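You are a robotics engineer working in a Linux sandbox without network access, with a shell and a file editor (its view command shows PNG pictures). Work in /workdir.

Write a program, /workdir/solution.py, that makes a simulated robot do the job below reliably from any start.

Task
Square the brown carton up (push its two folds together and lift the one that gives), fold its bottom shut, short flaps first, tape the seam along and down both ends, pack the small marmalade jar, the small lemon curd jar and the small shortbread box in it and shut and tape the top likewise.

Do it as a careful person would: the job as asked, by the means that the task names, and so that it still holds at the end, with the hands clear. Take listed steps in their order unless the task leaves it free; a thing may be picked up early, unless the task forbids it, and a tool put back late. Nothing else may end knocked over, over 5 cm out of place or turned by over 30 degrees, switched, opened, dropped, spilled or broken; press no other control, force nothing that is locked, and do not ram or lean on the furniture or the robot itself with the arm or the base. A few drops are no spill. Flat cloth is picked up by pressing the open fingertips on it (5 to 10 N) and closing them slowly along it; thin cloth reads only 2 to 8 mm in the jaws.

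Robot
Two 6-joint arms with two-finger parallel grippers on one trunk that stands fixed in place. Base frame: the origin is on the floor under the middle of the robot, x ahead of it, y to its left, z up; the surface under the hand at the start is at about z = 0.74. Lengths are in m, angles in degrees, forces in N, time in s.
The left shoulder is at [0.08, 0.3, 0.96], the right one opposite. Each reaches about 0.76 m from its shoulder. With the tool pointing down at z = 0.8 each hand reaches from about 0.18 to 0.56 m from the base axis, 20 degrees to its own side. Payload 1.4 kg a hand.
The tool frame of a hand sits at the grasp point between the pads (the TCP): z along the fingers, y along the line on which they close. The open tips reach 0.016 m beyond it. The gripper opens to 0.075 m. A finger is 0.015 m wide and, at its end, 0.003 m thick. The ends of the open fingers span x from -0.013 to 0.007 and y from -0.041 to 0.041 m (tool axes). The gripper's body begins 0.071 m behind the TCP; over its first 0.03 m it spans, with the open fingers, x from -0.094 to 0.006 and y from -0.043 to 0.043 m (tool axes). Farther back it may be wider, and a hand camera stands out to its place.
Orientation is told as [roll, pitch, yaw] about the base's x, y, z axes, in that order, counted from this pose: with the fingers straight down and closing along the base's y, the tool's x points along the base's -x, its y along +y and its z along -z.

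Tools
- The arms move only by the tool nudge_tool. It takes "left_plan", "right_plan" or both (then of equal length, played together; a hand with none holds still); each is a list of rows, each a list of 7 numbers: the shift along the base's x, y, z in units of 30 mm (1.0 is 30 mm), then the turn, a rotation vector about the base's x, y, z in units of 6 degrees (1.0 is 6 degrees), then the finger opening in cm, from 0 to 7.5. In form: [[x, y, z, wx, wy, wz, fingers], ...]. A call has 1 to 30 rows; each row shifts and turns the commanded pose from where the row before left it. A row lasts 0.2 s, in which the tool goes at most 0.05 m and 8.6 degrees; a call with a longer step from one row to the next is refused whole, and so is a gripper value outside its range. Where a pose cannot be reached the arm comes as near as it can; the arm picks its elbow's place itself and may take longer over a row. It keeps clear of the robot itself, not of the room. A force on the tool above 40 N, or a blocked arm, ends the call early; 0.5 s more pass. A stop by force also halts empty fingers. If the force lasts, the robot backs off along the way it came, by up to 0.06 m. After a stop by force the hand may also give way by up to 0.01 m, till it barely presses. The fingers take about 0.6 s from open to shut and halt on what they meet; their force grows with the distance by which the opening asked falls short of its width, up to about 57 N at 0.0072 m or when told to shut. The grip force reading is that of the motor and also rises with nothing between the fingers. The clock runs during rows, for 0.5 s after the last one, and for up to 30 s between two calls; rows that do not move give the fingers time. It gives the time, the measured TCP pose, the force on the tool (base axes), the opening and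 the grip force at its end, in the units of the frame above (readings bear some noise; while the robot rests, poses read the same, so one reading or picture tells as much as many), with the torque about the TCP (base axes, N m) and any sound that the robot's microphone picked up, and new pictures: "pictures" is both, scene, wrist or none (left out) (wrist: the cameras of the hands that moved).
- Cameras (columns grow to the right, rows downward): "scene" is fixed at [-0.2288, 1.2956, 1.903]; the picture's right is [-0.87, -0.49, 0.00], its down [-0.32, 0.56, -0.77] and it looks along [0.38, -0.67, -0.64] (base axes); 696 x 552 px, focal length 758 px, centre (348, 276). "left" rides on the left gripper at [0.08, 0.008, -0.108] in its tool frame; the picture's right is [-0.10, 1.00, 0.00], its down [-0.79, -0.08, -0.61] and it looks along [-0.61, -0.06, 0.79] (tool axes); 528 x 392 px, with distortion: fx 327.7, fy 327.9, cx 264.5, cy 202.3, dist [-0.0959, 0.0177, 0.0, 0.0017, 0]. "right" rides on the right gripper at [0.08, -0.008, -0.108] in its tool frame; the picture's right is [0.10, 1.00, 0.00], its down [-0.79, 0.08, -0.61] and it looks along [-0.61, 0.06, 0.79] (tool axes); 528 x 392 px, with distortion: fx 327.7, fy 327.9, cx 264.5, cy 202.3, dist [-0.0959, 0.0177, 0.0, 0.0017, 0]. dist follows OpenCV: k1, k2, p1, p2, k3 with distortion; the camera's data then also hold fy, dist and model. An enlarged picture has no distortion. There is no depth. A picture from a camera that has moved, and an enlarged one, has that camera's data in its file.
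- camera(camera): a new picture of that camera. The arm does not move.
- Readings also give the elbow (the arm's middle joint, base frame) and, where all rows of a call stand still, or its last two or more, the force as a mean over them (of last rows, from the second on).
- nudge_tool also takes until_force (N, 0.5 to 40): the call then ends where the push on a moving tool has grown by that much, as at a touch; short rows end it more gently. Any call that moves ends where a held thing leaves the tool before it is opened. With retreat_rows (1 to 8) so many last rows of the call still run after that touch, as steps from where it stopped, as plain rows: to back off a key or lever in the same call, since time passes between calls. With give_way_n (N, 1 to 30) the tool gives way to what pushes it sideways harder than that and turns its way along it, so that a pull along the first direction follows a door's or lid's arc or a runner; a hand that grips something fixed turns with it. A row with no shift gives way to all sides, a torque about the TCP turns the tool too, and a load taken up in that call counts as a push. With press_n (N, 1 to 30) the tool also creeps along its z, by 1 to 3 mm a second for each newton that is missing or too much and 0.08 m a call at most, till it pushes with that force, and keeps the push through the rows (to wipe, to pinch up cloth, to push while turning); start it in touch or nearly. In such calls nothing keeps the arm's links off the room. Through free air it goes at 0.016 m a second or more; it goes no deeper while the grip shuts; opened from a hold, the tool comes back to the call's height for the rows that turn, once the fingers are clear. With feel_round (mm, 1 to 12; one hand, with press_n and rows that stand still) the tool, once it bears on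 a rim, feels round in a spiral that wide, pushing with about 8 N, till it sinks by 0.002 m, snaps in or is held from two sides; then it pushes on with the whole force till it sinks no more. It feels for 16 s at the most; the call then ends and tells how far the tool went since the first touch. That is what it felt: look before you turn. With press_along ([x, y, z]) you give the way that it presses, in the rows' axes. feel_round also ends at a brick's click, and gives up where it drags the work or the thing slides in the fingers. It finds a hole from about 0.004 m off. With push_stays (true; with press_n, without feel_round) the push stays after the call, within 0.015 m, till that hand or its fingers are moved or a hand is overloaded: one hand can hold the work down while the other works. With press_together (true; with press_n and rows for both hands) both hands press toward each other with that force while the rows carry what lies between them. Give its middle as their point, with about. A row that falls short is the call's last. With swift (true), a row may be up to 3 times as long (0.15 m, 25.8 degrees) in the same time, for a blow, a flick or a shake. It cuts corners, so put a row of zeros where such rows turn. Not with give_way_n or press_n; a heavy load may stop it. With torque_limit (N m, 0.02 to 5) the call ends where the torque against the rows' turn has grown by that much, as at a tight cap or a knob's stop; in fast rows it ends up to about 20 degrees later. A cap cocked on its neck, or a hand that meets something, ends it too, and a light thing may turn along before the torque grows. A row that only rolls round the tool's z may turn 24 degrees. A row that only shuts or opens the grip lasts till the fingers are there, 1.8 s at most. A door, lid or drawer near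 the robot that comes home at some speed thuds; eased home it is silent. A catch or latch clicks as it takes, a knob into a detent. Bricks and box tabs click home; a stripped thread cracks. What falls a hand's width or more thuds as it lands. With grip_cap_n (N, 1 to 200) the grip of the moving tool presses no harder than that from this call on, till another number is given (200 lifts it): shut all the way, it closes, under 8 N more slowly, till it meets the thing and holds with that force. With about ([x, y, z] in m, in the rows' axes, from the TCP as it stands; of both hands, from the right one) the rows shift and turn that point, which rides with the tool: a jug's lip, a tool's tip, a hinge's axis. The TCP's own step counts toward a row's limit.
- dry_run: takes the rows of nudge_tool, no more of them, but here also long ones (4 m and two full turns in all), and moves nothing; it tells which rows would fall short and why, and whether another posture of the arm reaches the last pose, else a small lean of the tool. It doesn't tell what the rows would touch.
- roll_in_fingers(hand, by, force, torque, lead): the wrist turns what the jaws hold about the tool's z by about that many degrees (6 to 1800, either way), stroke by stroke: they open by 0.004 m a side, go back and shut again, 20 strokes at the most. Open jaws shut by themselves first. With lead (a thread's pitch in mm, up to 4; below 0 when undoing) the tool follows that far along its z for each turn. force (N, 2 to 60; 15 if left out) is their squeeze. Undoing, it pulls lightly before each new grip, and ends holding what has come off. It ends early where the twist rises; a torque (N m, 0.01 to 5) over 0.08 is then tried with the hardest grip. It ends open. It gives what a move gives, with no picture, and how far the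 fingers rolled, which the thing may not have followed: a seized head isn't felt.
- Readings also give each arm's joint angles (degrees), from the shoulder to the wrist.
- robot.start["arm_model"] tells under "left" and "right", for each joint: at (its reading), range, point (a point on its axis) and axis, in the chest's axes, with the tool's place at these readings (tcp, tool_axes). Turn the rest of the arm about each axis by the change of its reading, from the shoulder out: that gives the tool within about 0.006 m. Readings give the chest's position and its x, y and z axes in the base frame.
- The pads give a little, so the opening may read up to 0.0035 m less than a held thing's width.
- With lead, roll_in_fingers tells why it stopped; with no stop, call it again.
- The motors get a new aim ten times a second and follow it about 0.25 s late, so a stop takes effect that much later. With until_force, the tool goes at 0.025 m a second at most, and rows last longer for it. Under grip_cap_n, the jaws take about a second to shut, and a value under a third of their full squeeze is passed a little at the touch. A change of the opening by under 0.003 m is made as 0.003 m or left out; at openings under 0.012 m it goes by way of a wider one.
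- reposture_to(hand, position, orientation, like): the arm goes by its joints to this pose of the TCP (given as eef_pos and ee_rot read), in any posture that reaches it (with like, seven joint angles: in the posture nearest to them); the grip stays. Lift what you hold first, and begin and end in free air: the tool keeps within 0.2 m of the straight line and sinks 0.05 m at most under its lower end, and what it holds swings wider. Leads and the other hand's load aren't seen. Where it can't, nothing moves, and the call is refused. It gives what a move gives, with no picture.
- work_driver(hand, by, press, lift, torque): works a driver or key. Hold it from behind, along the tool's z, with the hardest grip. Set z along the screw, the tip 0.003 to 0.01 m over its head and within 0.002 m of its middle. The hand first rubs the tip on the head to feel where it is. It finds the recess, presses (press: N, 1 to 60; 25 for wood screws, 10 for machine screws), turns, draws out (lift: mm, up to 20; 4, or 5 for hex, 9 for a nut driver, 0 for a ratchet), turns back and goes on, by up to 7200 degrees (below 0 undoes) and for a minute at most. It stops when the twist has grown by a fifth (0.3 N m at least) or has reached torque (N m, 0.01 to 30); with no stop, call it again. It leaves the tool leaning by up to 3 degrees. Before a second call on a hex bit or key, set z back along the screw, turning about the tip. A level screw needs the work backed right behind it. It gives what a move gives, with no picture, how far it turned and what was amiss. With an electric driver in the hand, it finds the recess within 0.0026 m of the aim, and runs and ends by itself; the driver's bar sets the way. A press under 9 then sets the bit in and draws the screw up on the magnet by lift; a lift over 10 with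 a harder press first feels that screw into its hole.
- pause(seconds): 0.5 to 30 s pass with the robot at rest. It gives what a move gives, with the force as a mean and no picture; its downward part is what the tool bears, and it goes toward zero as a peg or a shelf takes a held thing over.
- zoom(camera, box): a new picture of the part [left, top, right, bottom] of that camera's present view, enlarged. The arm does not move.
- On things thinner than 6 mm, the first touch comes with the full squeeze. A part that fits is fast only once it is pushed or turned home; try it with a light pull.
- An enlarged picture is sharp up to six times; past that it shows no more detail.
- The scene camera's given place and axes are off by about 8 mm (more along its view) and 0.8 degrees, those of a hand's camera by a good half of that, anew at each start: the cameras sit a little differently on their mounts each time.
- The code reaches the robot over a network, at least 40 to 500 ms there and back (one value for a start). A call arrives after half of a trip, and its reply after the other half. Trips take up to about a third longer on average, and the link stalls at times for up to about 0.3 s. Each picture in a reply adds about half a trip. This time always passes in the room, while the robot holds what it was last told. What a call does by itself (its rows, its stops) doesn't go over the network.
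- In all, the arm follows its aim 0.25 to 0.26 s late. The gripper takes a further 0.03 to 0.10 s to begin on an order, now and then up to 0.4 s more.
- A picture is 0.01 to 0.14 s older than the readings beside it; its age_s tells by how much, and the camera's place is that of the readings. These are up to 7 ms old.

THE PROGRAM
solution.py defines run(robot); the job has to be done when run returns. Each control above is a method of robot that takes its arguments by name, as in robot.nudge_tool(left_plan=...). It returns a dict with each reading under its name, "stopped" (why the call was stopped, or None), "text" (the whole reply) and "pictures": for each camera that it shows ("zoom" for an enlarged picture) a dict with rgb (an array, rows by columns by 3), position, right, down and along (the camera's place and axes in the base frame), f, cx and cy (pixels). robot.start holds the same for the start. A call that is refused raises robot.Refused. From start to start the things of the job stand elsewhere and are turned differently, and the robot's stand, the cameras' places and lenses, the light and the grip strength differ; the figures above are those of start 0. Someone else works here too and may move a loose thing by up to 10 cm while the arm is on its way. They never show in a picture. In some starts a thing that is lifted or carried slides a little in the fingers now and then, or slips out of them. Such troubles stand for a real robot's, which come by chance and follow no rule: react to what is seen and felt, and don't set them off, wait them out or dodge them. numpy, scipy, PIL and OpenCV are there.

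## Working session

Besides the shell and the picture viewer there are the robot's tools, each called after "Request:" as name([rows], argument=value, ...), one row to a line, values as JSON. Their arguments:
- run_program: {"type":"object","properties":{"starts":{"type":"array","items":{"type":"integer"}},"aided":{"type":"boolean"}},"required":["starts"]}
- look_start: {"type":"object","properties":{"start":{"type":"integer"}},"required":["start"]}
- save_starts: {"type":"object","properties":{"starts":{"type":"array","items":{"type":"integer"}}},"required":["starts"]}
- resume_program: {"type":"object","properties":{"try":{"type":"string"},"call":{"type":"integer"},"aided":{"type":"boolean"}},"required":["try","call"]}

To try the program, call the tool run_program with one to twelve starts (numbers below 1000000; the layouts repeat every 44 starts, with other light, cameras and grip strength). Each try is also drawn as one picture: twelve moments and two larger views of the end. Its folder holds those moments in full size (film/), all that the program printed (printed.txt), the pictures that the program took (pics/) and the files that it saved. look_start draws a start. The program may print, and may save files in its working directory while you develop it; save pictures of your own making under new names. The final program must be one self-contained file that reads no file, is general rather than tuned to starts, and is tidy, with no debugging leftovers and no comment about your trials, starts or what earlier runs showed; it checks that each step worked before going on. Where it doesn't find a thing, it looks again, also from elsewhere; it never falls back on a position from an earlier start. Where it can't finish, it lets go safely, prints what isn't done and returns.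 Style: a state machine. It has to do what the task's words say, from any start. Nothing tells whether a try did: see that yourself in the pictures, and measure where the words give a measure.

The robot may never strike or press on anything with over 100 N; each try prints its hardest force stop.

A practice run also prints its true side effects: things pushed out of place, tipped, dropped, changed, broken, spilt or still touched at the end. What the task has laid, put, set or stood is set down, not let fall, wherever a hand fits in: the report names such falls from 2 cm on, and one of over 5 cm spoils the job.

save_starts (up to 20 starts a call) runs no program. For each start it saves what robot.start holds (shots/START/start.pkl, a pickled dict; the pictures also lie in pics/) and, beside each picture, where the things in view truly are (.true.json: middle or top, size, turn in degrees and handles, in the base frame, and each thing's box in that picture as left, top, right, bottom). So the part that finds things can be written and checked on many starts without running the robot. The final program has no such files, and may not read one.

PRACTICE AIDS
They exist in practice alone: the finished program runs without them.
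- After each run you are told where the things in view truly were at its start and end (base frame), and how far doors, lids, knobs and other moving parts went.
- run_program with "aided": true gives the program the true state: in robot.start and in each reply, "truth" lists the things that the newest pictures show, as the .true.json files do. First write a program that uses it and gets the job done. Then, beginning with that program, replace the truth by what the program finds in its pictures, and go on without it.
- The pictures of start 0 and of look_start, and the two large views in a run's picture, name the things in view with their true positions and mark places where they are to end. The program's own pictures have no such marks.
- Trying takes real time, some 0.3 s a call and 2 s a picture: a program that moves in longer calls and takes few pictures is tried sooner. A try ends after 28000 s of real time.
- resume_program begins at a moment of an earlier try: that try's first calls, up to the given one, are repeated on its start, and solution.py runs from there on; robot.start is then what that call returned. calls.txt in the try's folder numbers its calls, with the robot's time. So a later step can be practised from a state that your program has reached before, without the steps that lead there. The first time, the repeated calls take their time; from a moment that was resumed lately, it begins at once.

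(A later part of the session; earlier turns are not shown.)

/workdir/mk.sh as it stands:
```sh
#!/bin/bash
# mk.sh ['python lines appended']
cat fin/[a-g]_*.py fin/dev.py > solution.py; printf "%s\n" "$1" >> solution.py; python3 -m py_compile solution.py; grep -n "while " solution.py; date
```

```bash
cd /workdir && cat fin/dev.py | head -110; cat tools/fj.py | head -120
```

```text
# ---- dev only
import json, pickle, faulthandler, time, glob, sys, traceback, copy, os
np.set_printoptions(precision=3, suppress=True, linewidth=200)
_t0 = time.time(); _log = open("log.txt", "w"); cv2.setNumThreads(1)
def log(*a):
    _log.write(" ".join(str(x) for x in a) + "\n"); _log.flush()
def save(name, obj): pickle.dump(obj, open(name + ".pkl", "wb"))
def mm(v): return np.round(np.asarray(v) * 1000).astype(int).tolist()
LIMIT, MAX_TROUBLE, UNTIL, RESUME, VERBOSE = 4500, 7, None, None, False
def _reg(cls): sys.modules.setdefault("sol", type(sys)("sol")); setattr(sys.modules["sol"], cls.__name__, cls); cls.__module__ = "sol"
for _c in (Arm, Thing, Box, View): _reg(_c)
class Counting:
    def __init__(s, robot): s.r, s.calls, s.start, s.Refused = robot, 0, robot.start, robot.Refused
    def __getattr__(s, k):
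        f = getattr(s.r, k)
        def g(*a, **kw):
            s.calls += 1
            r = f(*a, **kw); s.on(r)
            return r
        return g
def _who():
    f = sys._getframe(2); out = []
    for _ in range(9):
        if f is None: break
        if f.f_code.co_name not in ("send", "move", "run", "<dictcomp>", "<listcomp>", "roll"): out.append(f"{f.f_code.co_name}:{f.f_lineno}")
        f = f.f_back
    return "<".join(out[:2])
class Stop(BaseException): pass
class Dev(Job):
    k = 0; cur = None; nview = 0
    def __init__(s, robot):
        s.truth = {}; s.shots = []; s.sounds = []; s.joint_log = []; s.fresh = set(); super().__init__(robot); robot.on = s.on
    def on(s, reply):
        s.sounds += re.findall(r"heard:.*", reply.get("text", ""))
        for t in reply.get("truth") or []:
            n = t["name"].replace("brown ", "").replace("small ", ""); s.truth[n] = t; s.fresh.add(n)
    def send(s, orders, *a, **k):
        s.fresh = set(); s.sounds = []
        try: super().send(orders, *a, **k)
        finally:
            r = s.last; heard = [x[6:46] for x in s.sounds]
            if r["stopped"] or "reach" in r["text"] or "short" in r["text"] or "body" in r["text"]: log("   TEXT", " | ".join(l for l in r["text"].split("\n") if not re.match(r"(left_|right_|chest|clock)", l))[:600])
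            for h in orders:
                A = s.arms[h]
                s.joint_log.append(dict(c=s.robot.calls, h=h, who=_who(), q=A.q, told=A.told, read=read_pose(r, h), way=A.way, lag=A.lag.copy(), bias=A.bias.copy(), trim=A.trim.copy(), run=A.run, push=A.push, load=A.load, offset=A.offset, joints=r.get(h + "_joint angles"), n=len(orders[h]), f=r[h + "_ft_force"], stop=r["stopped"]))
            log(f"   c{s.robot.calls} t{r['clock']:.0f}", _who(), *[f"{h[0].upper()}{mm(s.miss(h))} a{apart(s.at(h), s.goal(h))[1]:.0f} f{np.round(r[h + '_ft_force']).astype(int).tolist()} w{s.width(h) * 1000:.0f}" for h in orders], *heard, r["stopped"] or "")
    def view(s, hand):
        v = super().view(hand); v.n = s.robot.calls; s.shots.append((v.n, hand, v.pose, v.lens, v.q, np.packbits(v.free), v.arm.tint))
        return v
    def true_box(s):
        T = s.truth
        if "carton" not in T: return "no truth"
        c, b = vec(*T["carton"]["centre"]), vec(*T.get("carton back wall", T["carton"])["centre"]); m = (b + c) / 2
        end = "bottom" if s.box is None or s.box.depth == TALL else "top"
        fl = {n[0]: T[k]["now"] for n in ("left", "right", "front", "back") for k in [f"carton {n} {end} flap"] if k in T and k in s.fresh}
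        return f"true M{mm(m)} yaw {T['carton']['yaw']} tilt {T['carton'].get('tilt')} wall {T.get('carton left wall', {}).get('now')} {fl}" + ("" if {"carton", "carton back wall"} <= s.fresh else " STALE")
    def see_box(s):
        b = s.box; e = b.numbers(); t = time.time(); match = Box.match; scores = []
        def m(bb, v): r = match(bb, v); scores.append(round(r[1], 2)); return r
        Box.match = m
        try: 
            v = super().see_box(); s.box_views = [x.n for x in v]
            if b.strips: log("  BARE", b.strips, b.bare_length(v), [b.bare_length([x]) for x in v])
            return v
        finally:
            Box.match = match
            log(f"  BOX c{s.robot.calls} exp{mm(e[:2])}{e[2:].round().astype(int).tolist()} est{mm(b.place[:2])}{b.numbers()[2:].round().astype(int).tolist()} {'lying' if b.lying else ''} sc{scores} {time.time() - t:.0f}s |", s.true_box())
            save(f"box_{s.robot.calls}", dict(exp=e, box=b, truth=s.truth))
    def find(s, thing, views, hands):
        was = thing.pose
        try: super().find(thing, views, hands)
        finally:
            t = s.truth.get({"tape gun": "red tape gun"}.get(thing.name, thing.name), {})
            log(f"  FIND c{s.robot.calls}", thing.name, mm(was[:2, 3]), "->", mm(thing.pose[:2, 3]), round(azimuth(thing.pose[:3, 0])), "share", round(thing.refine(views, thing.pose)[1], 2), "| true", mm(t.get("centre", [0])), t.get("yaw"), t.get("tilt"))
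    def next_state(s):
        st = super().next_state(); name = st and st.__name__
        state = {k: v for k, v in s.__dict__.items() if k not in ("robot", "last", "shots", "joint_log")}
        save(f"st_{s.robot.calls}", state); save("shots", s.shots); save("joints", s.joint_log)
        log(f"== c{s.robot.calls} t{s.last['clock']:.0f} real{time.time() - _t0:.0f}", name)
        s.cur = name
        if UNTIL and UNTIL(s, name): raise Stop
        return st
    def let_go(s, *a):
        if sys.exc_info()[0]:
            log("!! TROUBLE", s.cur, sys.exc_info()[1], [f"{f.name}:{f.lineno}" for f in traceback.extract_tb(sys.exc_info()[2])][1:5])
            s.before += 1
            if s.before >= MAX_TROUBLE: raise Stop
        super().let_go(*a)
def run(robot):
    faulthandler.dump_traceback_later(LIMIT, exit=True)
    if not RESUME: J = Dev(Counting(robot))
    else:
        J = Dev.__new__(Dev); J.robot = Counting(robot); J.robot.on = J.on; J.last = robot.start; J.shots = []; J.joint_log = []
        J.__dict__.update(pickle.load(open(f"/workdir/runs/{RESUME[0]}/st_{RESUME[1]}.pkl", "rb"))); J.robot.calls = RESUME[1]
    J.before = 0
    try: J.run()
    except Stop: print("stopped in", J.cur)
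    except Exception: log(traceback.format_exc()); print(traceback.format_exc()[-600:])
    save("shots", J.shots); log("== end", round(time.time() - _t0))
"""offline check of the whole job on an ideal robot with stubbed perception: python3 tools/fj.py START.. [-v]"""
exec(open('/workdir/tools/layouts.py').read().split("if __name__")[0])
import traceback
VERB='-v' in sys.argv
class Fake:
    class Refused(Exception): pass
    def __init__(s,n):
        s.n=n; s.start=pickle.load(open(f'/workdir/shots/{n}/start.pkl','rb')); s.T={h:read_pose(s.start,h) for h in HANDS}; s.W={h:.075 for h in HANDS}; s.t=0.; s.calls=0; s.pics=0
    def reply(s,**k):
        r=dict(clock=round(s.t,1),stopped=None,text='',pictures={},**k); s.calls+=1
        for h in HANDS:
            r[h+'_eef_pos']=s.T[h][:3,3]; r[h+'_ee_rot']=Rotation.from_matrix(s.T[h][:3,:3]@DOWN.T).as_euler('xyz',degrees=True); r[h+'_ft_force']=np.zeros(3); r[h+'_gripper_width']=s.W[h]
        return r
    def nudge_tool(s,left_plan=None,right_plan=None,**k):
        P={h:p for h,p in (('left',left_plan),('right',right_plan)) if p}
        for i in range(len(next(iter(P.values())))):
            for h,p in P.items():
                r=np.array(p[i]); s.T[h]=pose(s.T[h][:3,3]+r[:3]*.03,from_rotvec(r[3:6]*6)@s.T[h][:3,:3]); s.W[h]=r[6]/100
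                assert norm(r[:3])*.03<=.05 and norm(r[3:6])*6<=8.6 and 0<=r[6]<=7.5,r
            s.t+=.2
        s.t+=.8
        return s.reply()
JOINT_LAG*=0; JOINT_PLAY*=0
Thing.refine=lambda s,v,T:(T,1.)
Box.match=lambda s,v:(1,1)
Box.bare_length=lambda s,v:0
def agreement(*a): return (2,1)
class FJ(Job):
    def at(s,h): return s.arms[h].goal
    def view(s,h): s.robot.t+=.4; s.robot.pics+=1
    def survey(s):
        s.survey_views(); tr=layout(s.robot.n)
        if 'red tape gun' not in tr: tr['red tape gun']=dict(centre=[.45,tr['small shortbread box']['centre'][1]-.18],yaw=5)
        tp=true_poses(tr,s.robot.n)
        s.flat.pose,s.gun.pose=tp['carton'],tp['gun']
        for t,k in zip(s.items,('short','lemon','marm')): t.pose=tp[k]
        far=max(tp['carton'][0,3]+.2,*[t.pose[0,3]+.08 for t in s.items if abs(t.pose[1,3])<.3],.56)
        s.leaflet.pose=fr(tr['carton leaflet'])@pose(vec(0,-.1,0),rot(EZ,90)) if 'carton leaflet' in tr else on_table(far,.03)
        near=s.leaflet.pose[0,3]-.46; r=tp['gun'][1,3]-.22; s.edges=np.array([[near,r],[near+.69,r+1.28]])
        if 'SPOT' in os.environ: s.leaflet.pose=shifted(s.leaflet.pose,EX*(float(os.environ['SPOT'])-s.free_reach()))
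        s.travel(**REST); s.spot=s.free_reach(); s.leaflet_home=s.leaflet.pose
    def search(s,*a): return True
    def orient_flat(s,v): pass
    def see_box(s):
        v=s.look(s.box.middle(),s.free_hands())
        if s.box.lying: s.box.skew=min(s.box.skew,10)
        return v
    def fingers(s,h,o,f=200):
        super().fingers(h,o,f)
        fr_=sys._getframe(1)
        return np.mean(fr_.f_locals['thing'].widths) if fr_.f_code.co_name=='lift' else .0025
    def still_held(s,t): return True
    def take_stock(s):
        s.unsure=False; s.see_box()
    def move(s,*a,**k):
        s.heard+='rip'; who=sys._getframe(1); who=who.f_back if who.f_code.co_name in('travel','move','roll') else who; who=f'{who.f_code.co_name}:{who.f_lineno}'
        log_=[]
        for h in HANDS:
            if h in k:
                arm=s.arms[h]
                def hf(T,f,arm=arm,h=h):
                    o=Arm.head_for(arm,T,f); log_.append((h,arm.q,arm.grip,o)); return o
                arm.head_for=hf
        q0={h:s.arms[h].q for h in HANDS}
        super().move(*a,**k)
        Q={h:np.array([q for g,q,_,_ in log_ if g==h] or [q0[h]]) for h in HANDS}
        B={h:s.arms[h].balls(Q[h]) for h in HANDS}
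        for h in HANDS:
            if h in k:
                c,r=B[h]; m=min((Q[h]-JOINT_RANGE[:,0]).min(),(JOINT_RANGE[:,1]-Q[h]).min(),Q[h][:,2].min()-20)
                if m<2: s.warn(f'{h} joint margin {m:.0f}',who)
                for name,bl in [('trunk',TRUNK),('leaflet',s.leaflet.blocks() if s.leaflet.pose is not None else []),('wall',s.obstacles()[-2:] if s.edges is not None else [])]+[(t.name,t.blocks()) for t in [s.gun,*s.items] if t in s.loose_things() and s.target is not t]:
                    d=(distance_to(bl,c)-r).min()
                    D=distance_to(bl,c)-r; i,j=np.unravel_index(D.argmin(),D.shape)
                    if d<-.003: s.warn(f'{h[0]} {name} {d*1000:.0f} row{i}/{len(D)} b{j} {mm(c[i,j])}',who)
                d=(c[...,2]-r-TABLE)[:,30:30+len(PALM_BALLS)].min()
                if d<0: s.warn(f'{h} table {d*1000:.0f}',who)
        d=between_balls(B['left'],B['right'])
        if d.min()<(-.018 if 'tape' in who else .002): s.warn(f'arms {d.min()*1000:.0f} row{d.min(1).argmin()}/{len(d)} ball{d.min(0).argmin()}',who)
    target=None
    def lift(s,t,*a): s.target=t; super().lift(t,*a)
    def warn(s,m,who): s.notes.append(f'{m}@{who}')
    def next_state(s):
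        st=super().next_state(); s.target=None
        if '-q' in sys.argv and st and st.__name__=='square_up': st=None
        if getattr(s,'cur',None):
            line=f'{s.cur} {s.robot.t-s.t0:.0f}s'+(f' cpu{time.time()-s.c0:.0f}' if time.time()-s.c0>4 else '')
            s.seq.append(line)
            if s.cur in('make_room','return_gun') and '-m' in sys.argv: print('   ',s.cur,[(t.name[:5],mm(t.pose[:2,3]).tolist(),round(azimuth(t.pose[:3,0]))) for t in (s.gun,*s.items) if t.pose is not s.was.get(t)])
            s.was={t:t.pose for t in (s.gun,*s.items)}
            if VERB or s.notes: print('  ',line,s.box and s.box.place.round(2),*dict.fromkeys(s.notes),flush=True)
        else: s.seq=[]
        s.cur=st and st.__name__; s.t0=s.robot.t; s.c0=time.time(); s.notes=[]
        return st
    def let_go(s,*a):
        if sys.exc_info()[0]: print('     at',[f'{f.name}:{f.lineno}' for f in traceback.extract_tb(sys.exc_info()[2])][1:5]); 
        if sum(s.setbacks.values())>2: raise SystemError
        super().let_go(*a)
if __name__=='__main__':
  for n in [int(a) for a in sys.argv[1:] if a.isdigit()]:
    R=Fake(n); t=time.time(); J=FJ(R); print('== start',n)
    try: J.run()
    except SystemError: pass
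    except Exception: traceback.print_exc(file=sys.stdout)
    print(n,'spot',J.spot and round(J.spot,2),'t',round(R.t),'calls',R.calls,'pics',R.pics,'cpu',round(time.time()-t),' '.join(f'{k}×{len(list(g))}' for k,g in itertools.groupby(x.split()[0] for x in J.seq)) if '-s' in sys.argv else '',flush=True)
```

```bash
cd /workdir && sed -i 's/LIMIT, MAX_TROUBLE, UNTIL, RESUME, VERBOSE = 4500, 7,/LIMIT, MAX_TROUBLE, UNTIL, RESUME, VERBOSE = 4500, 9,/' fin/dev.py && ./mk.sh && cp -r fin fin_083 && tail -3 solution.py
```

```text
885:    It is TALL while it stands on its unfolded top flaps and LOW once its bottom is shut. Lying, it has its back wall uppermost.
1742:        """Lay a strip up the right end and along the seam while the left hand holds the carton, and cut it beyond the left end."""
    except Exception: log(traceback.format_exc()); print(traceback.format_exc()[-600:])
    save("shots", J.shots); log("== end", round(time.time() - _t0))

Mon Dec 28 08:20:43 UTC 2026
```

Request:
run_program(starts=[36,34,22,42], aided=true)

```text
start 36: the program ran to its end; ended at 1062 s after 568 calls; force stops 0; side effects: none; picture: runs/083_start36/film.png
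truly, at the start (base frame, m): brown carton middle [0.312, 0.156, 0.742], turned -113.0 degrees; small marmalade jar middle [0.311, 0.326, 0.771], turned -103.0 degrees; brown carton inside top [0.275, 0.172, 0.813], turned -113.0 degrees; small lemon curd jar middle [0.399, 0.312, 0.771], turned 89.0 degrees; small shortbread box middle [0.264, -0.156, 0.76], turned 9.0 degrees; brown carton back wall middle [0.257, 0.027, 0.751], turned to 178.0 degrees (shut 90.0, open 0.0); brown carton back top flap middle [0.332, -0.004, 0.751], turned to 0.0 degrees (shut 90.0, open 0.0); brown carton right top flap middle [0.316, -0.031, 0.744], turned to -0.0 degrees (shut 90.0, open 0.0); brown carton back bottom flap middle [0.182, 0.059, 0.751], turned to 0.0 degrees (shut 90.0, open 0.0); brown carton front top flap middle [0.386, 0.124, 0.742], turned to 0.0 degrees (shut 90.0, open 0.0); brown carton left wall middle [0.323, 0.184, 0.748], turned to 2.0 degrees (shut 90.0, open 0.0); brown carton front bottom flap middle [0.237, 0.188, 0.742], turned to 0.0 degrees (shut 90.0, open 0.0); brown carton left top flap middle [0.395, 0.154, 0.748], turned to 0.0 degrees (shut 90.0, open 0.0); brown carton left bottom flap middle [0.252, 0.214, 0.748], turned to 0.0 degrees (shut 90.0, open 0.0); carton leaflet middle [0.564, 0.003, 0.873], turned -104.0 degrees; red tape gun middle [0.343, -0.364, 0.769], turned 25.0 degrees
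truly, at the end (base frame, m): brown carton middle [0.42, -0.025, 0.787], turned -69.0 degrees; red tape gun middle [0.344, -0.366, 0.769], turned 25.0 degrees; brown carton right wall middle [0.39, -0.147, 0.787], turned to 88.9 degrees (shut 90.0, open 0.0); brown carton right top flap middle [0.377, -0.114, 0.829], turned to 90.0 degrees (shut 90.0, open 0.0); brown carton back top flap middle [0.32, -0.067, 0.833], turned to 90.0 degrees (shut 90.0, open 0.0); brown carton back wall middle [0.287, -0.08, 0.787], turned to 91.1 degrees (shut 90.0, open 0.0); brown carton front top flap middle [0.386, -0.038, 0.833], turned to 90.3 degrees (shut 90.0, open 0.0); brown carton back bottom flap middle [0.32, -0.067, 0.742], turned to 90.0 degrees (shut 90.0, open 0.0); brown carton left wall middle [0.316, 0.043, 0.787], turned to 88.9 degrees (shut 90.0, open 0.0); brown carton left top flap middle [0.33, 0.01, 0.829], turned to 89.9 degrees (shut 90.0, open 0.0)
truly, parts that move: brown carton back wall turns from 90 (shut) to 0 (open) degrees: 178 at the start, 45 to 178 on the way, 91.1 at the end; brown carton back top flap turns from 90 (shut) to 0 (open) degrees: 0 at the start, -11.2 to 90 on the way, 90 at the end; brown carton right top flap turns from 90 (shut) to 0 (open) degrees: -0 at the start, -0 to 169.6 on the way, 90 at the end; brown carton back bottom flap turns from 90 (shut) to 0 (open) degrees: 0 at the start, -31.7 to 90.4 on the way, 90 at the end; brown carton front top flap turns from 90 (shut) to 0 (open) degrees: 0 at the start, -0.9 to 90.4 on the way, 90.3 at the end; brown carton left wall turns from 90 (shut) to 0 (open) degrees: 2 at the start, 2 to 135 on the way, 88.9 at the end; brown carton front bottom flap turns from 90 (shut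) to 0 (open) degrees: 0 at the start, -1.5 to 90.4 on the way, 90 at the end; brown carton left top flap turns from 90 (shut) to 0 (open) degrees: 0 at the start, 0 to 105.8 on the way, 89.9 at the end
fold_long: the front flap does not go down
fold_long: stopped in row 14 (left hand): the arm was blocked
Done.

start 34: the program ran to its end; ended at 1371 s after 721 calls; force stops 0; side effects: none; picture: runs/083_start34/film.png
truly, at the start (base frame, m): brown carton middle [0.297, 0.253, 0.742], turned -78.0 degrees; small marmalade jar middle [0.447, 0.391, 0.771], turned -84.0 degrees; brown carton inside top [0.258, 0.245, 0.813], turned -78.0 degrees; small lemon curd jar middle [0.269, 0.426, 0.771], turned 154.0 degrees; small shortbread box middle [0.285, -0.059, 0.76], turned 86.0 degrees; brown carton back bottom flap middle [0.246, 0.099, 0.751], turned to 0.0 degrees (shut 90.0, open 0.0); brown carton back wall middle [0.326, 0.116, 0.751], turned to 178.0 degrees (shut 90.0, open 0.0); brown carton back top flap middle [0.405, 0.132, 0.751], turned to 0.0 degrees (shut 90.0, open 0.0); brown carton left wall middle [0.291, 0.282, 0.748], turned to 2.0 degrees (shut 90.0, open 0.0); brown carton left top flap middle [0.367, 0.298, 0.748], turned to 0.0 degrees (shut 90.0, open 0.0); brown carton left bottom flap middle [0.215, 0.266, 0.748], turned to 0.0 degrees (shut 90.0, open 0.0); brown carton front top flap middle [0.377, 0.269, 0.742], turned to 0.0 degrees (shut 90.0, open 0.0); brown carton front bottom flap middle [0.217, 0.236, 0.742], turned to 0.0 degrees (shut 90.0, open 0.0); carton leaflet middle [0.638, 0.051, 0.873], turned -97.0 degrees; red tape gun middle [0.361, -0.318, 0.769], turned 6.0 degrees
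truly, at the end (base frame, m): brown carton middle [0.455, -0.022, 0.787], turned -72.0 degrees; red tape gun middle [0.375, -0.319, 0.769], turned 6.0 degrees; brown carton right wall middle [0.419, -0.142, 0.787], turned to 89.4 degrees (shut 90.0, open 0.0); brown carton back top flap middle [0.353, -0.057, 0.833], turned to 90.3 degrees (shut 90.0, open 0.0); brown carton back wall middle [0.319, -0.068, 0.787], turned to 90.6 degrees (shut 90.0, open 0.0); brown carton left wall middle [0.355, 0.052, 0.787], turned to 89.4 degrees (shut 90.0, open 0.0); brown carton front top flap middle [0.421, -0.033, 0.833], turned to 90.3 degrees (shut 90.0, open 0.0); brown carton left top flap middle [0.366, 0.018, 0.829], turned to 90.0 degrees (shut 90.0, open 0.0)
truly, parts that move: brown carton back bottom flap turns from 90 (shut) to 0 (open) degrees: 0 at the start, -22.2 to 90.2 on the way, 90 at the end; brown carton back wall turns from 90 (shut) to 0 (open) degrees: 178 at the start, 45 to 178 on the way, 90.6 at the end; brown carton back top flap turns from 90 (shut) to 0 (open) degrees: 0 at the start, -13.2 to 90.4 on the way, 90.3 at the end; brown carton left wall turns from 90 (shut) to 0 (open) degrees: 2 at the start, 2 to 135 on the way, 89.4 at the end; brown carton left top flap turns from 90 (shut) to 0 (open) degrees: 0 at the start, 0 to 106.9 on the way, 90 at the end; brown carton left bottom flap turns from 90 (shut) to 0 (open) degrees: 0 at the start, 0 to 172 on the way, 89.7 at the end; brown carton front top flap turns from 90 (shut) to 0 (open) degrees: 0 at the start, -2.3 to 90.4 on the way, 90.3 at the end; brown carton front bottom flap turns from 90 (shut) to 0 (open) degrees: 0 at the start, -1.5 to 90.4 on the way, 90 at the end
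fold_long: the front flap does not go down
fold_long: the front flap does not go down
fold_long: the front flap does not go down
fold_long: the front flap does not go down
tape: the tape has not taken on the carton's top
fold_right: the left hand has not got the flap
Done.

start 22: the program ran to its end; ended at 1117 s after 535 calls; force stops 0; side effects: none; picture: runs/083_start22/film.png
truly, at the start (base frame, m): brown carton middle [0.257, -0.041, 0.742], turned -74.0 degrees; small marmalade jar middle [0.359, 0.289, 0.771], turned -126.0 degrees; brown carton inside top [0.219, -0.052, 0.813], turned -74.0 degrees; small lemon curd jar middle [0.229, 0.152, 0.771], turned 9.0 degrees; small shortbread box middle [0.391, -0.356, 0.76], turned -140.0 degrees; brown carton back wall middle [0.296, -0.175, 0.751], turned to 178.0 degrees (shut 90.0, open 0.0); brown carton back top flap middle [0.374, -0.153, 0.751], turned to 0.0 degrees (shut 90.0, open 0.0); brown carton back bottom flap middle [0.218, -0.198, 0.751], turned to 0.0 degrees (shut 90.0, open 0.0); brown carton front top flap middle [0.335, -0.018, 0.742], turned to 0.0 degrees (shut 90.0, open 0.0); brown carton left wall middle [0.249, -0.012, 0.748], turned to 2.0 degrees (shut 90.0, open 0.0); brown carton left top flap middle [0.323, 0.009, 0.748], turned to 0.0 degrees (shut 90.0, open 0.0); brown carton front bottom flap middle [0.179, -0.063, 0.742], turned to 0.0 degrees (shut 90.0, open 0.0); brown carton left bottom flap middle [0.174, -0.033, 0.748], turned to 0.0 degrees (shut 90.0, open 0.0); carton leaflet middle [0.571, -0.01, 0.873], turned -95.0 degrees; red tape gun middle [0.29, -0.527, 0.769], turned 7.0 degrees
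truly, at the end (base frame, m): brown carton middle [0.445, -0.025, 0.787], turned -73.0 degrees; red tape gun middle [0.282, -0.527, 0.769], turned 6.0 degrees; brown carton right wall middle [0.407, -0.145, 0.787], turned to 88.9 degrees (shut 90.0, open 0.0); brown carton back top flap middle [0.342, -0.059, 0.833], turned to 89.9 degrees (shut 90.0, open 0.0); brown carton back wall middle [0.308, -0.07, 0.787], turned to 91.1 degrees (shut 90.0, open 0.0); brown carton left wall middle [0.346, 0.05, 0.787], turned to 88.9 degrees (shut 90.0, open 0.0); brown carton front top flap middle [0.411, -0.036, 0.833], turned to 90.2 degrees (shut 90.0, open 0.0); brown carton left top flap middle [0.357, 0.016, 0.829], turned to 89.8 degrees (shut 90.0, open 0.0)
truly, parts that move: brown carton back wall turns from 90 (shut) to 0 (open) degrees: 178 at the start, 45 to 178 on the way, 91.1 at the end; brown carton back top flap turns from 90 (shut) to 0 (open) degrees: 0 at the start, -12.3 to 89.9 on the way, 89.9 at the end; brown carton back bottom flap turns from 90 (shut) to 0 (open) degrees: 0 at the start, -25.8 to 90.1 on the way, 90 at the end; brown carton front top flap turns from 90 (shut) to 0 (open) degrees: 0 at the start, -1.5 to 90.4 on the way, 90.2 at the end; brown carton left wall turns from 90 (shut) to 0 (open) degrees: 2 at the start, 2 to 135 on the way, 88.9 at the end; brown carton left top flap turns from 90 (shut) to 0 (open) degrees: 0 at the start, 0 to 99 on the way, 89.8 at the end; brown carton front bottom flap turns from 90 (shut) to 0 (open) degrees: 0 at the start, -1.5 to 90.4 on the way, 90 at the end; brown carton left bottom flap turns from 90 (shut) to 0 (open) degrees: 0 at the start, 0 to 171.2 on the way, 89.7 at the end
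make_room: the lemon curd jar is not held right
make_room: the lemon curd jar has been moved
Done.

start 42: the program ran to its end; ended at 1150 s after 584 calls; force stops 0; side effects: none; picture: runs/083_start42/film.png
truly, at the start (base frame, m): small marmalade jar middle [0.276, 0.18, 0.771], turned 59.0 degrees; brown carton inside top [0.354, 0.001, 0.813], turned -174.0 degrees; small lemon curd jar middle [0.42, 0.161, 0.771], turned -120.0 degrees; small shortbread box middle [0.261, -0.284, 0.76], turned 50.0 degrees; brown carton left top flap middle [0.396, -0.113, 0.748], turned to 0.0 degrees (shut 90.0, open 0.0); brown carton front top flap middle [0.366, -0.119, 0.742], turned to 0.0 degrees (shut 90.0, open 0.0); brown carton back top flap middle [0.227, -0.133, 0.751], turned to 0.0 degrees (shut 90.0, open 0.0); brown carton left wall middle [0.388, -0.036, 0.748], turned to 2.0 degrees (shut 90.0, open 0.0); brown carton back wall middle [0.219, -0.052, 0.751], turned to 178.0 degrees (shut 90.0, open 0.0); brown carton left bottom flap middle [0.38, 0.042, 0.748], turned to 0.0 degrees (shut 90.0, open 0.0); brown carton front bottom flap middle [0.35, 0.042, 0.742], turned to 0.0 degrees (shut 90.0, open 0.0); brown carton back bottom flap middle [0.211, 0.029, 0.751], turned to 0.0 degrees (shut 90.0, open 0.0); carton leaflet middle [0.628, 0.016, 0.873], turned -85.0 degrees; red tape gun middle [0.304, -0.479, 0.769], turned -4.0 degrees
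truly, at the end (base frame, m): brown carton middle [0.455, -0.025, 0.787], turned -72.0 degrees; red tape gun middle [0.301, -0.476, 0.769], turned -4.0 degrees; brown carton right wall middle [0.42, -0.145, 0.787], turned to 88.9 degrees (shut 90.0, open 0.0); brown carton right top flap middle [0.408, -0.112, 0.826], turned to 95.5 degrees (shut 90.0, open 0.0); brown carton back top flap middle [0.354, -0.061, 0.833], turned to 90.1 degrees (shut 90.0, open 0.0); brown carton back wall middle [0.32, -0.073, 0.787], turned to 91.1 degrees (shut 90.0, open 0.0); brown carton front top flap middle [0.422, -0.036, 0.833], turned to 90.2 degrees (shut 90.0, open 0.0); brown carton left wall middle [0.355, 0.048, 0.787], turned to 88.9 degrees (shut 90.0, open 0.0); brown carton left top flap middle [0.367, 0.014, 0.829], turned to 89.9 degrees (shut 90.0, open 0.0)
truly, parts that move: brown carton left top flap turns from 90 (shut) to 0 (open) degrees: 0 at the start, 0 to 106.3 on the way, 89.9 at the end; brown carton front top flap turns from 90 (shut) to 0 (open) degrees: 0 at the start, -2.9 to 90.4 on the way, 90.2 at the end; brown carton back top flap turns from 90 (shut) to 0 (open) degrees: 0 at the start, -16 to 90.1 on the way, 90.1 at the end; brown carton left wall turns from 90 (shut) to 0 (open) degrees: 2 at the start, 2 to 135 on the way, 88.9 at the end; brown carton back wall turns from 90 (shut) to 0 (open) degrees: 178 at the start, 45 to 178 on the way, 91.1 at the end; brown carton left bottom flap turns from 90 (shut) to 0 (open) degrees: 0 at the start, 0 to 168.7 on the way, 89.7 at the end; brown carton front bottom flap turns from 90 (shut) to 0 (open) degrees: 0 at the start, -1.5 to 90.4 on the way, 90 at the end; brown carton back bottom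 flap turns from 90 (shut) to 0 (open) degrees: 0 at the start, -23.3 to 90.4 on the way, 90 at the end
Done.
```

```bash
cd /workdir; for s in 36 34 22 42; do echo "#### $s"; grep -E "^==|TROUBLE|BARE" runs/083_start$s/log.txt | awk '{printf "%s; ", $0} END {print ""}' | sed 's/== //g' | cut -c1-3500; done
```

```text
#### 36
c0 t0 real0 survey; c31 t45 real98 make_room; c41 t60 real128 make_room; c51 t78 real164 make_room; c63 t94 real197 make_room; c75 t110 real225 push_leaflet; c83 t124 real252 drag_flat; c99 t147 real301 drag_flat; c111 t163 real328 square_up; c133 t200 real418 stand_up; c143 t221 real466 fold_left; c153 t239 real514 crease_left; c160 t253 real540 fold_right; c175 t280 real598 fold_long; c189 t306 real647 take_gun; c198 t325 real682 tape; c217 t374 real777 take_stock;   BARE 1 0.0 [np.float64(0.0), np.float64(0.0)]; c220 t379 real785 steer;   BARE 1 0.0 [np.float64(0.0), np.float64(0.0)]; c228 t392 real806 steer;   BARE 1 0.0 [np.float64(0.0), np.float64(0.0)]; c236 t406 real829 steer;   BARE 1 0.0 [np.float64(0.0), np.float64(0.0)]; c244 t419 real848 take_gun;   BARE 1 0.0 [np.float64(0.0)]; c255 t442 real887 tape; c274 t493 real979 inspect_seam;   BARE 2 0.0 [np.float64(0.0), np.float64(0.0)]; c277 t498 real986 steer;   BARE 2 0.0 [np.float64(0.0), np.float64(0.0)]; c285 t510 real1005 roll_over; c293 t527 real1032 stand_up; c307 t553 real1068 pack; c325 t584 real1120 pack; c340 t612 real1161 pack; c358 t643 real1208 fold_left; c375 t670 real1267 crease_left; c384 t685 real1291 fold_right; c398 t712 real1354 fold_long; !! TROUBLE fold_long the front flap does not go down ['fold_long:1700']; c406 t736 real1405 take_stock; c409 t740 real1411 fold_right; c416 t751 real1431 fold_long; !! TROUBLE fold_long stopped in row 14 (left hand): the arm was blocked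 ['fold_long:1698', 'move:537', 'send:1971', 'send:515']; c425 t777 real1486 take_stock; c428 t780 real1492 fold_right; c436 t792 real1513 fold_long; c451 t820 real1571 take_gun; c459 t838 real1608 tape; c478 t887 real1703 take_stock;   BARE 1 0.0 [np.float64(0.0), np.float64(0.0)]; c481 t892 real1712 steer;   BARE 1 0.0 [np.float64(0.0), np.float64(0.0)]; c489 t906 real1735 steer;   BARE 1 0.0 [np.float64(0.0), np.float64(0.0)]; c497 t921 real1758 steer;   BARE 1 0.0 [np.float64(0.0), np.float64(0.0)]; c505 t934 real1778 steer;   BARE 1 0.0 [np.float64(0.0), np.float64(0.0)]; c513 t948 real1802 take_gun;   BARE 1 0.0 [np.float64(0.0)]; c525 t972 real1846 tape; c546 t1023 real1962 inspect_seam;   BARE 2 0.0 [np.float64(0.0), np.float64(0.0)]; c549 t1028 real1972 return_gun; c566 t1057 real2015 None; end 2020; 
#### 34
c0 t0 real0 survey; c31 t42 real94 make_room; c41 t57 real123 make_room; c52 t76 real161 make_room; c63 t90 real189 drag_flat; c67 t98 real204 make_room; c79 t118 real240 drag_flat; c91 t139 real284 square_up; c114 t176 real368 stand_up; c124 t195 real414 fold_left; c134 t213 real466 crease_left; c142 t228 real495 fold_right; c155 t251 real553 fold_long; !! TROUBLE fold_long the front flap does not go down ['fold_long:1700']; c162 t275 real598 take_stock; c165 t278 real605 fold_left; c183 t308 real660 crease_left; c190 t323 real682 fold_right; c205 t348 real730 fold_long; c221 t375 real784 take_gun; c230 t395 real823 tape; c250 t446 real919 take_stock;   BARE 1 0.0 [np.float64(0.0), np.float64(0.0)]; c253 t452 real927 steer;   BARE 1 0.0 [np.float64(0.0), np.float64(0.0)]; c261 t465 real947 steer;   BARE 1 0.0 [np.float64(0.0), np.float64(0.0)]; c269 t478 real969 steer;   BARE 1 0.0 [np.float64(0.0), np.float64(0.0)]; c277 t491 real988 take_gun;   BARE 1 0.0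 [np.float64(0.0)]; c288 t515 real1030 tape; c307 t564 real1123 inspect_seam;   BARE 2 0.0 [np.float64(0.0), np.float64(0.0)]; c310 t570 real1131 steer;   BARE 2 0.0 [np.float64(0.0), np.float64(0.0)]; c318 t582 real1151 roll_over; c326 t598 real1178 stand_up; c339 t622 real1217 pack; c357 t651 real1268 pack; c374 t680 real1316 pack; c392 t709 real1364 fold_left; c410 t735 real1417 crease_left; c418 t750 real1440 fold_right; c432 t776 real1498 fold_long; !! TROUBLE fold_long the front flap does not go down ['fold_long:1700']; c441 t802 real1545 take_stock; c444 t805 real1551 fold_right; c462 t837 real1619 fold_long; !! TROUBLE fold_long the front flap does not go down ['fold_long:1700']; c468 t859 real1659 take_stock; c471 t862 real1665 fold_right; c488 t893 real1736 fold_long; !! TROUBLE fold_long the front flap does not go down ['fold_long:1700']; c494 t914 real1775 take_stock; c497 t917 real1780 fold_right; c515 t948 real1853 fold_long; c530 t976 real1919 take_gun; c539 t996 real1966 tape; !! TROUBLE tape the tape has not taken on the carton's top ['tape:1778']; c557 t1046 real2077 take_stock; c560 t1049 real2084 fold_right; !! TROUBLE fold_right the left hand has not got the flap ['fold_right:1665', 'pinch:1580']; c569 t1071 real2115 take_stock; c572 t1074 real2121 fold_right; c590 t1108 real2196 fold_long; c604 t1132 real2246 take_gun; c613 t1152 real2290 tape; c632 t1202 real2385 take_stock;   BARE 1 0.0 [np.float64(0.0), np.float64(0.0)]; c635 t1207 real2393 steer;   BARE 1 0.0 [np.float64(0.0), np.float64(0.0)]; c643 t1220 real2412 steer;   BARE 1 0.0 [np.float64(0.0), np.float64(0.0)]; c651 t1232 real2428 steer;   BARE 1 0.0 [np.float64(0.0), np.float64(0.0)]; c659 t1247 real2448 steer;   BARE 1 0.0 [np.float64(0.0), np.float64(0.0)]; c667 t1259 real2467 steer;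   BARE 1 0.0 [np.float64(0.0), np.float64(0.0)]; c675 t1272 real2491 take_gun;   BARE 1 0.0 [np.float64(0.0)]; c686 t1295 real2533 tape; c704 t1344 real2633 inspect_seam;   BARE 2 0.0 [np.float64(0.0), np.float64(0.0)]; c707 t1349 real2640 return_gun; c719 t1366 real2660 None; end 2665; 
#### 22
c0 t0 real0 survey; c31 t54 real110 make_room; c43 t82 real163 make_room; !! TROUBLE make_room the lemon curd jar is not held right ['make_room:1470', 'shift:1268', 'lift:1473', 'lift:1228']; c51 t101 real195 make_room; !! TROUBLE make_room the lemon curd jar has been moved ['make_room:1470', 'shift:1268', 'lift:1473', 'lift:1219']; c57 t112 real213 make_room; c68 t133 real255 make_room; c80 t152 real292 push_leaflet; c88 t165 real316 drag_flat; c99 t186 real354 square_up; c122 t229 real458 stand_up; c133 t253 real511 fold_left; c143 t273 real557 crease_left; c150 t290 real582 fold_right; c162 t316 real638 fold_long; c177 t348 real700 take_gun; c186 t367 real737 tape; c207 t423 real853 take_stock;   BARE 1 0.0 [np.float64(0.0), np.float64(0.0)]; c210 t428 real862 steer;   BARE 1 0.0 [np.float64(0.0), np.float64(0.0)]; c218 t443 real885 steer;   BARE 1 0.0 [np.float64(0.0), np.float64(0.0)]; c226 t459 real911 steer;   BARE 1 0.0 [np.float64(0.0), np.float64(0.0)]; c234 t474 real934 take_gun;   BARE 1 0.0 [np.float64(0.0)]; c246 t499 real972 tape; c267 t554 real1077 inspect_seam;   BARE 2 0.0 [np.float64(0.0), np.float64(0.0)]; c270 t558 real1085 steer;   BARE 2 0.0 [np.float64(0.0), np.float64(0.0)]; c278 t573 real1107 roll_over; c287 t593 real1137 stand_up; c300 t621 real1180 pack; c319 t655 real1234 pack; c336 t692 real1291 pack; c351 t721 real1337 fold_left; c369 t753 real1399 crease_left; c380 t774 real1435 fold_right; c393 t803 real1500 fold_long; c407 t835 real1567 take_gun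; c416 t854 real1608 tape; c437 t909 real1715 take_stock;   BARE 1 0.0 [np.float64(0.0), np.float64(0.0)]; c440 t913 real1723 steer;   BARE 1 0.0 [np.float64(0.0), np.float64(0.0)]; c448 t929 real1748 steer;   BARE 1 0.0 [np.float64(0.0), np.float64(0.0)]; c456 t946 real1774 steer;   BARE 1 0.0 [np.float64(0.0), np.float64(0.0)]; c464 t960 real1797 steer;   BARE 1 0.0 [np.float64(0.0), np.float64(0.0)]; c472 t976 real1825 take_gun;   BARE 1 0.0 [np.float64(0.0)]; c484 t1002 real1871 tape; c503 t1054 real1987 inspect_seam;   BARE 2 0.0 [np.float64(0.0), np.float64(0.0)]; c506 t1058 real1996 return_gun; c520 t1088 real2042 return_gun; c533 t1111 real2075 None; end 2082; 
#### 42
c0 t0 real0 survey; c31 t50 real105 make_room; c43 t70 real145 make_room; c53 t89 real184 make_room; c65 t109 real221 make_room; c76 t128 real260 drag_flat; c93 t157 real322 drag_flat; c136 t223 real463 drag_flat; c147 t243 real503 drag_flat; c158 t260 real535 square_up; c181 t302 real612 stand_up; c191 t324 real651 fold_left; c200 t342 real686 crease_left; c207 t357 real707 fold_right; c220 t384 real759 fold_long; c234 t412 real813 take_gun; c243 t432 real849 tape; c262 t485 real954 take_stock;   BARE 1 0.0 [np.float64(0.0), np.float64(0.0)]; c265 t491 real963 steer;   BARE 1 0.0 [np.float64(0.0), np.float64(0.0)]; c273 t505 real983 steer;   BARE 1 0.0 [np.float64(0.0), np.float64(0.0)]; c281 t520 real1006 steer;   BARE 1 0.0 [np.float64(0.0), np.float64(0.0)]; c289 t535 real1027 take_gun;   BARE 1 0.0 [np.float64(0.0)]; c301 t561 real1065 tape; c321 t614 real1166 inspect_seam;   BARE 2 0.0 [np.float64(0.0), np.float64(0.0)]; c324 t619 real1176 steer;   BARE 2 0.0 [np.float64(0.0), np.float64(0.0)]; c332 t634 real1195 roll_over; c341 t653 real1226 stand_up; c354 t680 real1276 pack; c371 t713 real1331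 pack; c389 t746 real1384 pack; c405 t777 real1429 fold_left; c423 t808 real1486 crease_left; c434 t827 real1517 fold_right; c450 t858 real1578 fold_long; c464 t887 real1641 take_gun; c473 t908 real1682 tape; c492 t960 real1788 take_stock;   BARE 1 0.0 [np.float64(0.0), np.float64(0.0)]; c495 t966 real1799 steer;   BARE 1 0.0 [np.float64(0.0), np.float64(0.0)]; c503 t981 real1827 steer;   BARE 1 0.0 [np.float64(0.0), np.float64(0.0)]; c511 t996 real1852 steer;   BARE 1 0.0 [np.float64(0.0), np.float64(0.0)]; c519 t1011 real1879 steer;   BARE 1 0.0 [np.float64(0.0), np.float64(0.0)]; c527 t1026 real1905 steer;   BARE 1 0.0 [np.float64(0.0), np.float64(0.0)]; c535 t1041 real1935 take_gun;   BARE 1 0.0 [np.float64(0.0)]; c547 t1067 real1982 tape; c565 t1117 real2098 inspect_seam;   BARE 2 0.0 [np.float64(0.0), np.float64(0.0)]; c568 t1122 real2107 return_gun; c582 t1145 real2140 None; end 2145; 
```

View /workdir/runs/083_start34/film.png

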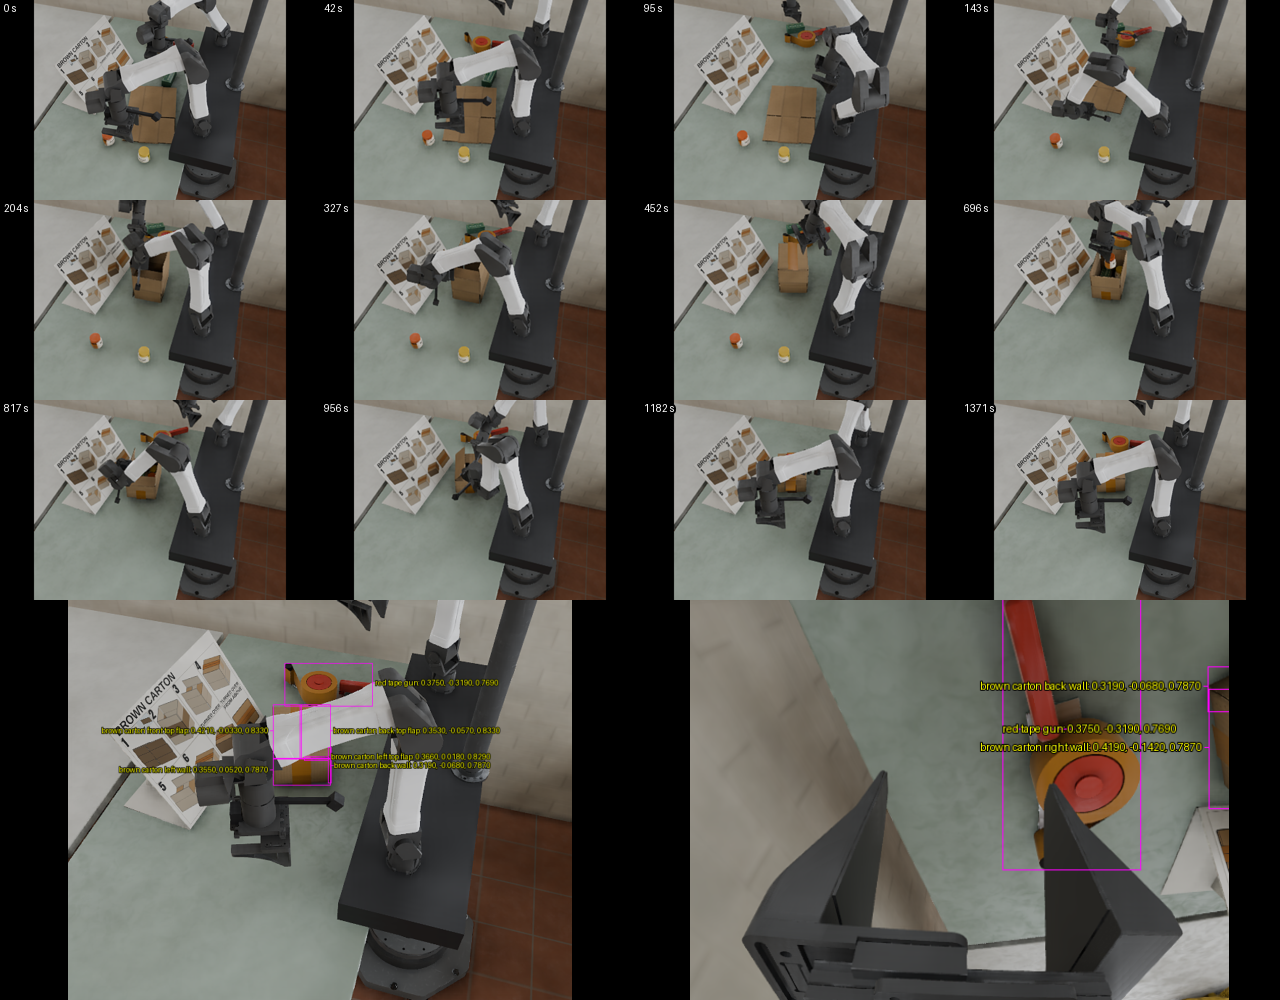

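```bash
cd /workdir && sed -n '/    def pinch/,/    def take_gun/p' fin/g_job.py
```

```text
    def pinch(self, hand):
        if not 0.001 < self.fingers(hand, 0) < 0.006:
            self.fingers(hand, 5)
            raise Trouble(f"the {hand} hand has not got the flap")
        self.holding[hand] = "flap"

    def unpinch(self, hand, opening=6):
        self.move(loose=True, **{hand: self.goal(hand)})
        self.fingers(hand, opening)
        self.holding[hand] = None

    def plant(self):
        """Press the held carton down and draw it a little nearer, so that its front wall bears on the table too. The flap leans out."""
        along, across = self.box.frame()[:3, :2].T
        T = shifted(self.goal("right"), EZ * max(0, self.miss("right")[2] - 0.004))
        self.move(step=0.003, right=[(T, -EZ * 7), (shifted(turned(T, T[:3, 3], along, -3), -across * 0.006), -across * 2 - EZ * 7)])

    def lean_out(self, hand):
        """Lean the held back flap outward, so that the short flaps pass its edges. Drawing the packed carton leans it in."""
        frame = self.box.frame()
        self.move(step=0.004, **{hand: (turned(self.at(hand), apply(frame, EY * SHORT), frame[:3, 0], -8), -EZ * 4)})

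    def hold_back_flap(self):
        """Pinch the back flap with the right hand and draw the carton to where its flaps are folded."""
        box, hold = self.box, pinching(0.045, 0.045, 42, 0)
        T = box.back_frame() @ pinching(0.045, 0.045, 42, box.flaps["back"])
        self.travel(grip=6, settle=0.003, right=shifted(T, -0.06 * T[:3, 2]))
        self.move(step=0.02, right=T)
        self.pinch("right")
        box.place, box.flaps["back"] = self.folding_place(), 0.0
        self.move(step=0.012, deg=3, right=[(box.frame() @ hold, -EZ * 2), (box.frame() @ hold, -EZ * 4)])

    def bring_back(self):
        self.hold_back_flap()
        self.unpinch("right")
        self.see_box()

    def fold_left(self):
        """With the right hand holding the back flap, fold the left one in. A push far from the held wall would only shear the tube."""
        box = self.box
        if not self.holding["right"]:
            self.hold_back_flap()
            if box.depth == TALL:
                self.plant()
            else:
                self.lean_out("right")
            self.see_box()
        frame = box.back_frame()
        along = (0.05 if box.depth == TALL else 0.035) + (0, -0.005, 0.005, -0.01, 0)[self.setbacks["fold_left"]]

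        def finger(angle, force=0.0, gap=0.0):
            return placed(frame, on_short_flap("left", angle, force, gap, along))

        self.travel(grip=0, settle=0.002, left=finger(0, gap=0.02)[0])
        box.place, box.skew = vec(*frame[:2, 3], box.place[2]), 0.0
        self.move(step=0.01, left=[finger(angle, min(4, angle / 5)) for angle in (0, 15, 30, 45, 60, 75, 90, 100)])
        self.move(left=[finger(75, gap=0.01), shifted(finger(50, gap=0.02)[0], frame[:3, :3] @ vec(-0.06, 0, 0.02))])
        box.flaps["left"] = 53.0
        self.unpinch("right")
        self.see_box()
        if box.flaps["left"] < 35:
            raise Trouble("the left flap has not folded")

    def crease_left(self):
        """Squeeze the left flap right round against its wall, so that it springs back no further than level."""
        box, frame = self.box, self.box.frame()
        first = min(box.flaps["left"] - 3, 60)
        above, _, opening = creasing(first, aside=EZ * 0.03)
        self.travel(grip=opening, settle=0.003, left=frame @ above)
        self.move(step=0.012, left=placed(frame, [creasing(first), creasing(70, 2), *(creasing(angle, 3) for angle in (90, 105, 120, 135))]))
        self.move(step=0.004, rest=2, loose=True, left=placed(frame, [creasing(150, 1), creasing(160), creasing(172)]))
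        self.move(step=0.02, loose=True, left=placed(frame, [*map(creasing, (150, 130, 105)), creasing(80, aside=EZ * 0.01), creasing(80, aside=vec(-0.02, 0, 0.045))]))
        box.flaps["left"] = 90.0
        self.see_box()
        if box.flaps["left"] < 75:
            raise Trouble("the left flap springs back")

    def fold_right(self):
        """With the left hand holding the back flap, fold the right flap in and trap it under the back flap."""
        box = self.box
        frame, first = box.back_frame(), box.flaps["back"] if box.flaps["back"] > 12 else 0.0

        def held(angle, down=5.0):
            return pinching(-0.085, 0.05, 74, angle), -EZ * down

        T = frame @ held(first)[0]
        self.travel(grip=5, settle=0.003, left=shifted(T, -0.06 * T[:3, 2]))
        self.move(step=0.02, left=T)
        self.pinch("left")
        if box.flaps["right"] < 75 or first < 25:
            box.place = self.folding_place() if not self.near(box.place, self.folding_place(), 0.02, 8) else vec(*frame[:2, 3], box.place[2])
            frame = box.frame()
            self.move(step=0.012, deg=3, left=placed(frame, [held(0, 2), held(0, 4)]))
            if box.depth == LOW:
                self.lean_out("left")
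            box.flaps["back"] = 0.0
            self.see_box()
            seen, first = box.frame(), max(0.0, box.flaps["right"] - 10)
            self.travel(grip=0, settle=0.003, right=seen @ on_short_flap("right", first, gap=0.02)[0])
            self.move(step=0.015, right=placed(seen, [on_short_flap("right", a, min(a / 15, 2 + a / 35)) for a in np.linspace(first, 100, 8)]))
            self.move(step=0.012, left=placed(frame, [held(angle) for angle in (15, 30, 44)]))
            self.move(right=[shifted(self.goal("right"), seen[:3, :3] @ way) for way in (vec(0, -0.015, 0.03), vec(0.01, -0.015, 0.085), vec(0.07, -0.08, 0.09))])
        box.place, box.flaps["back"], box.flaps["right"] = self.taping_place(), 40.0, 88.0
        self.pinch_frame = box.frame()
        self.move(step=0.01, deg=3, left=placed(self.pinch_frame, [held(44, 2.5), held(44)]))
        self.see_box()
        if box.flaps["right"] < 60 or box.flaps["back"] < 20:
            raise Trouble("the right flap is not held down")

    def fold_long(self):
        """Fold the front flap down with the right hand, then the back flap with the left, which ends up holding both."""
        box, frame = self.box, self.box.frame()
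        first = max(0.0, box.flaps["front"] - 8)
        self.travel(grip=0, settle=0.003, right=frame @ on_front_flap(first, gap=0.02)[0])
        pushes = placed(frame, [on_front_flap(a, np.interp(a, (0, 15, 30, 75, 90), (0, 3, 5, 9, 12))) for a in np.linspace(first, 90, 7)])
        hold, across = self.goal("left"), frame[:3, 1]

        def braced(T, push):
            force = -0.8 * across * (push @ across)
            return hold, np.r_[force - EZ * 7, np.cross((tip_of(T) - tip_of(hold)) * LEVEL, force)]

        self.move(step=0.012, left=[braced(*push) for push in pushes], right=pushes)
        if abs(self.miss("right")[2]) > 0.014:
            raise Trouble("the front flap does not go down")
        eased_off = self.pinch_frame @ pinching(-0.085, 0.05, 74, 25)
        self.move(step=0.012, left=(eased_off, -EZ))
        self.unpinch("left", 3)
        self.move(left=shifted(eased_off, -0.055 * eased_off[:3, 2]))
        box.flaps.update(front=90.0, back=25.0)
        self.travel(grip=4.6, left=frame @ shifted(across_seam(22, gap=0.015), EZ * 0.02))
        self.move(left=frame @ across_seam(22, gap=0.01))
        self.settle(["left"], 0.003, 1)
        front = self.goal("right")
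        left = [(across_seam(angle, -10), pushing("back", angle) * force) for angle, force in ((22, 0), (32, 2), (45, 5), (60, 7), (75, 9))]
        left += [(across_seam(90, -8), vec(0, -2, -11)), (across_seam(90), -EZ * 16)]
        right = [(front, across * force - EZ * 12) for force in (0, 0, 2, 3, 2)] + [(front, -EZ * 9)]
        self.move(step=0.012, left=placed(frame, left), right=right)
        if abs(self.miss("left")[2]) > 0.014:
            raise Trouble("the back flap does not go down")
        self.move(right=[front, shifted(front, EZ * 0.03), shifted(front, frame[:3, :3] @ vec(0.07, -0.03, 0.05))])
        self.move(deg=3, left=(frame @ across_seam(90, slant=42), -EZ * 15))
        box.flaps["back"], self.holding["left"] = 90.0, "seam"
        self.see_box()
        if min(box.flaps["front"], box.flaps["back"]) < 70:
            raise Trouble("the long flaps are not both down")

    # Taping

    def take_gun(self):
```

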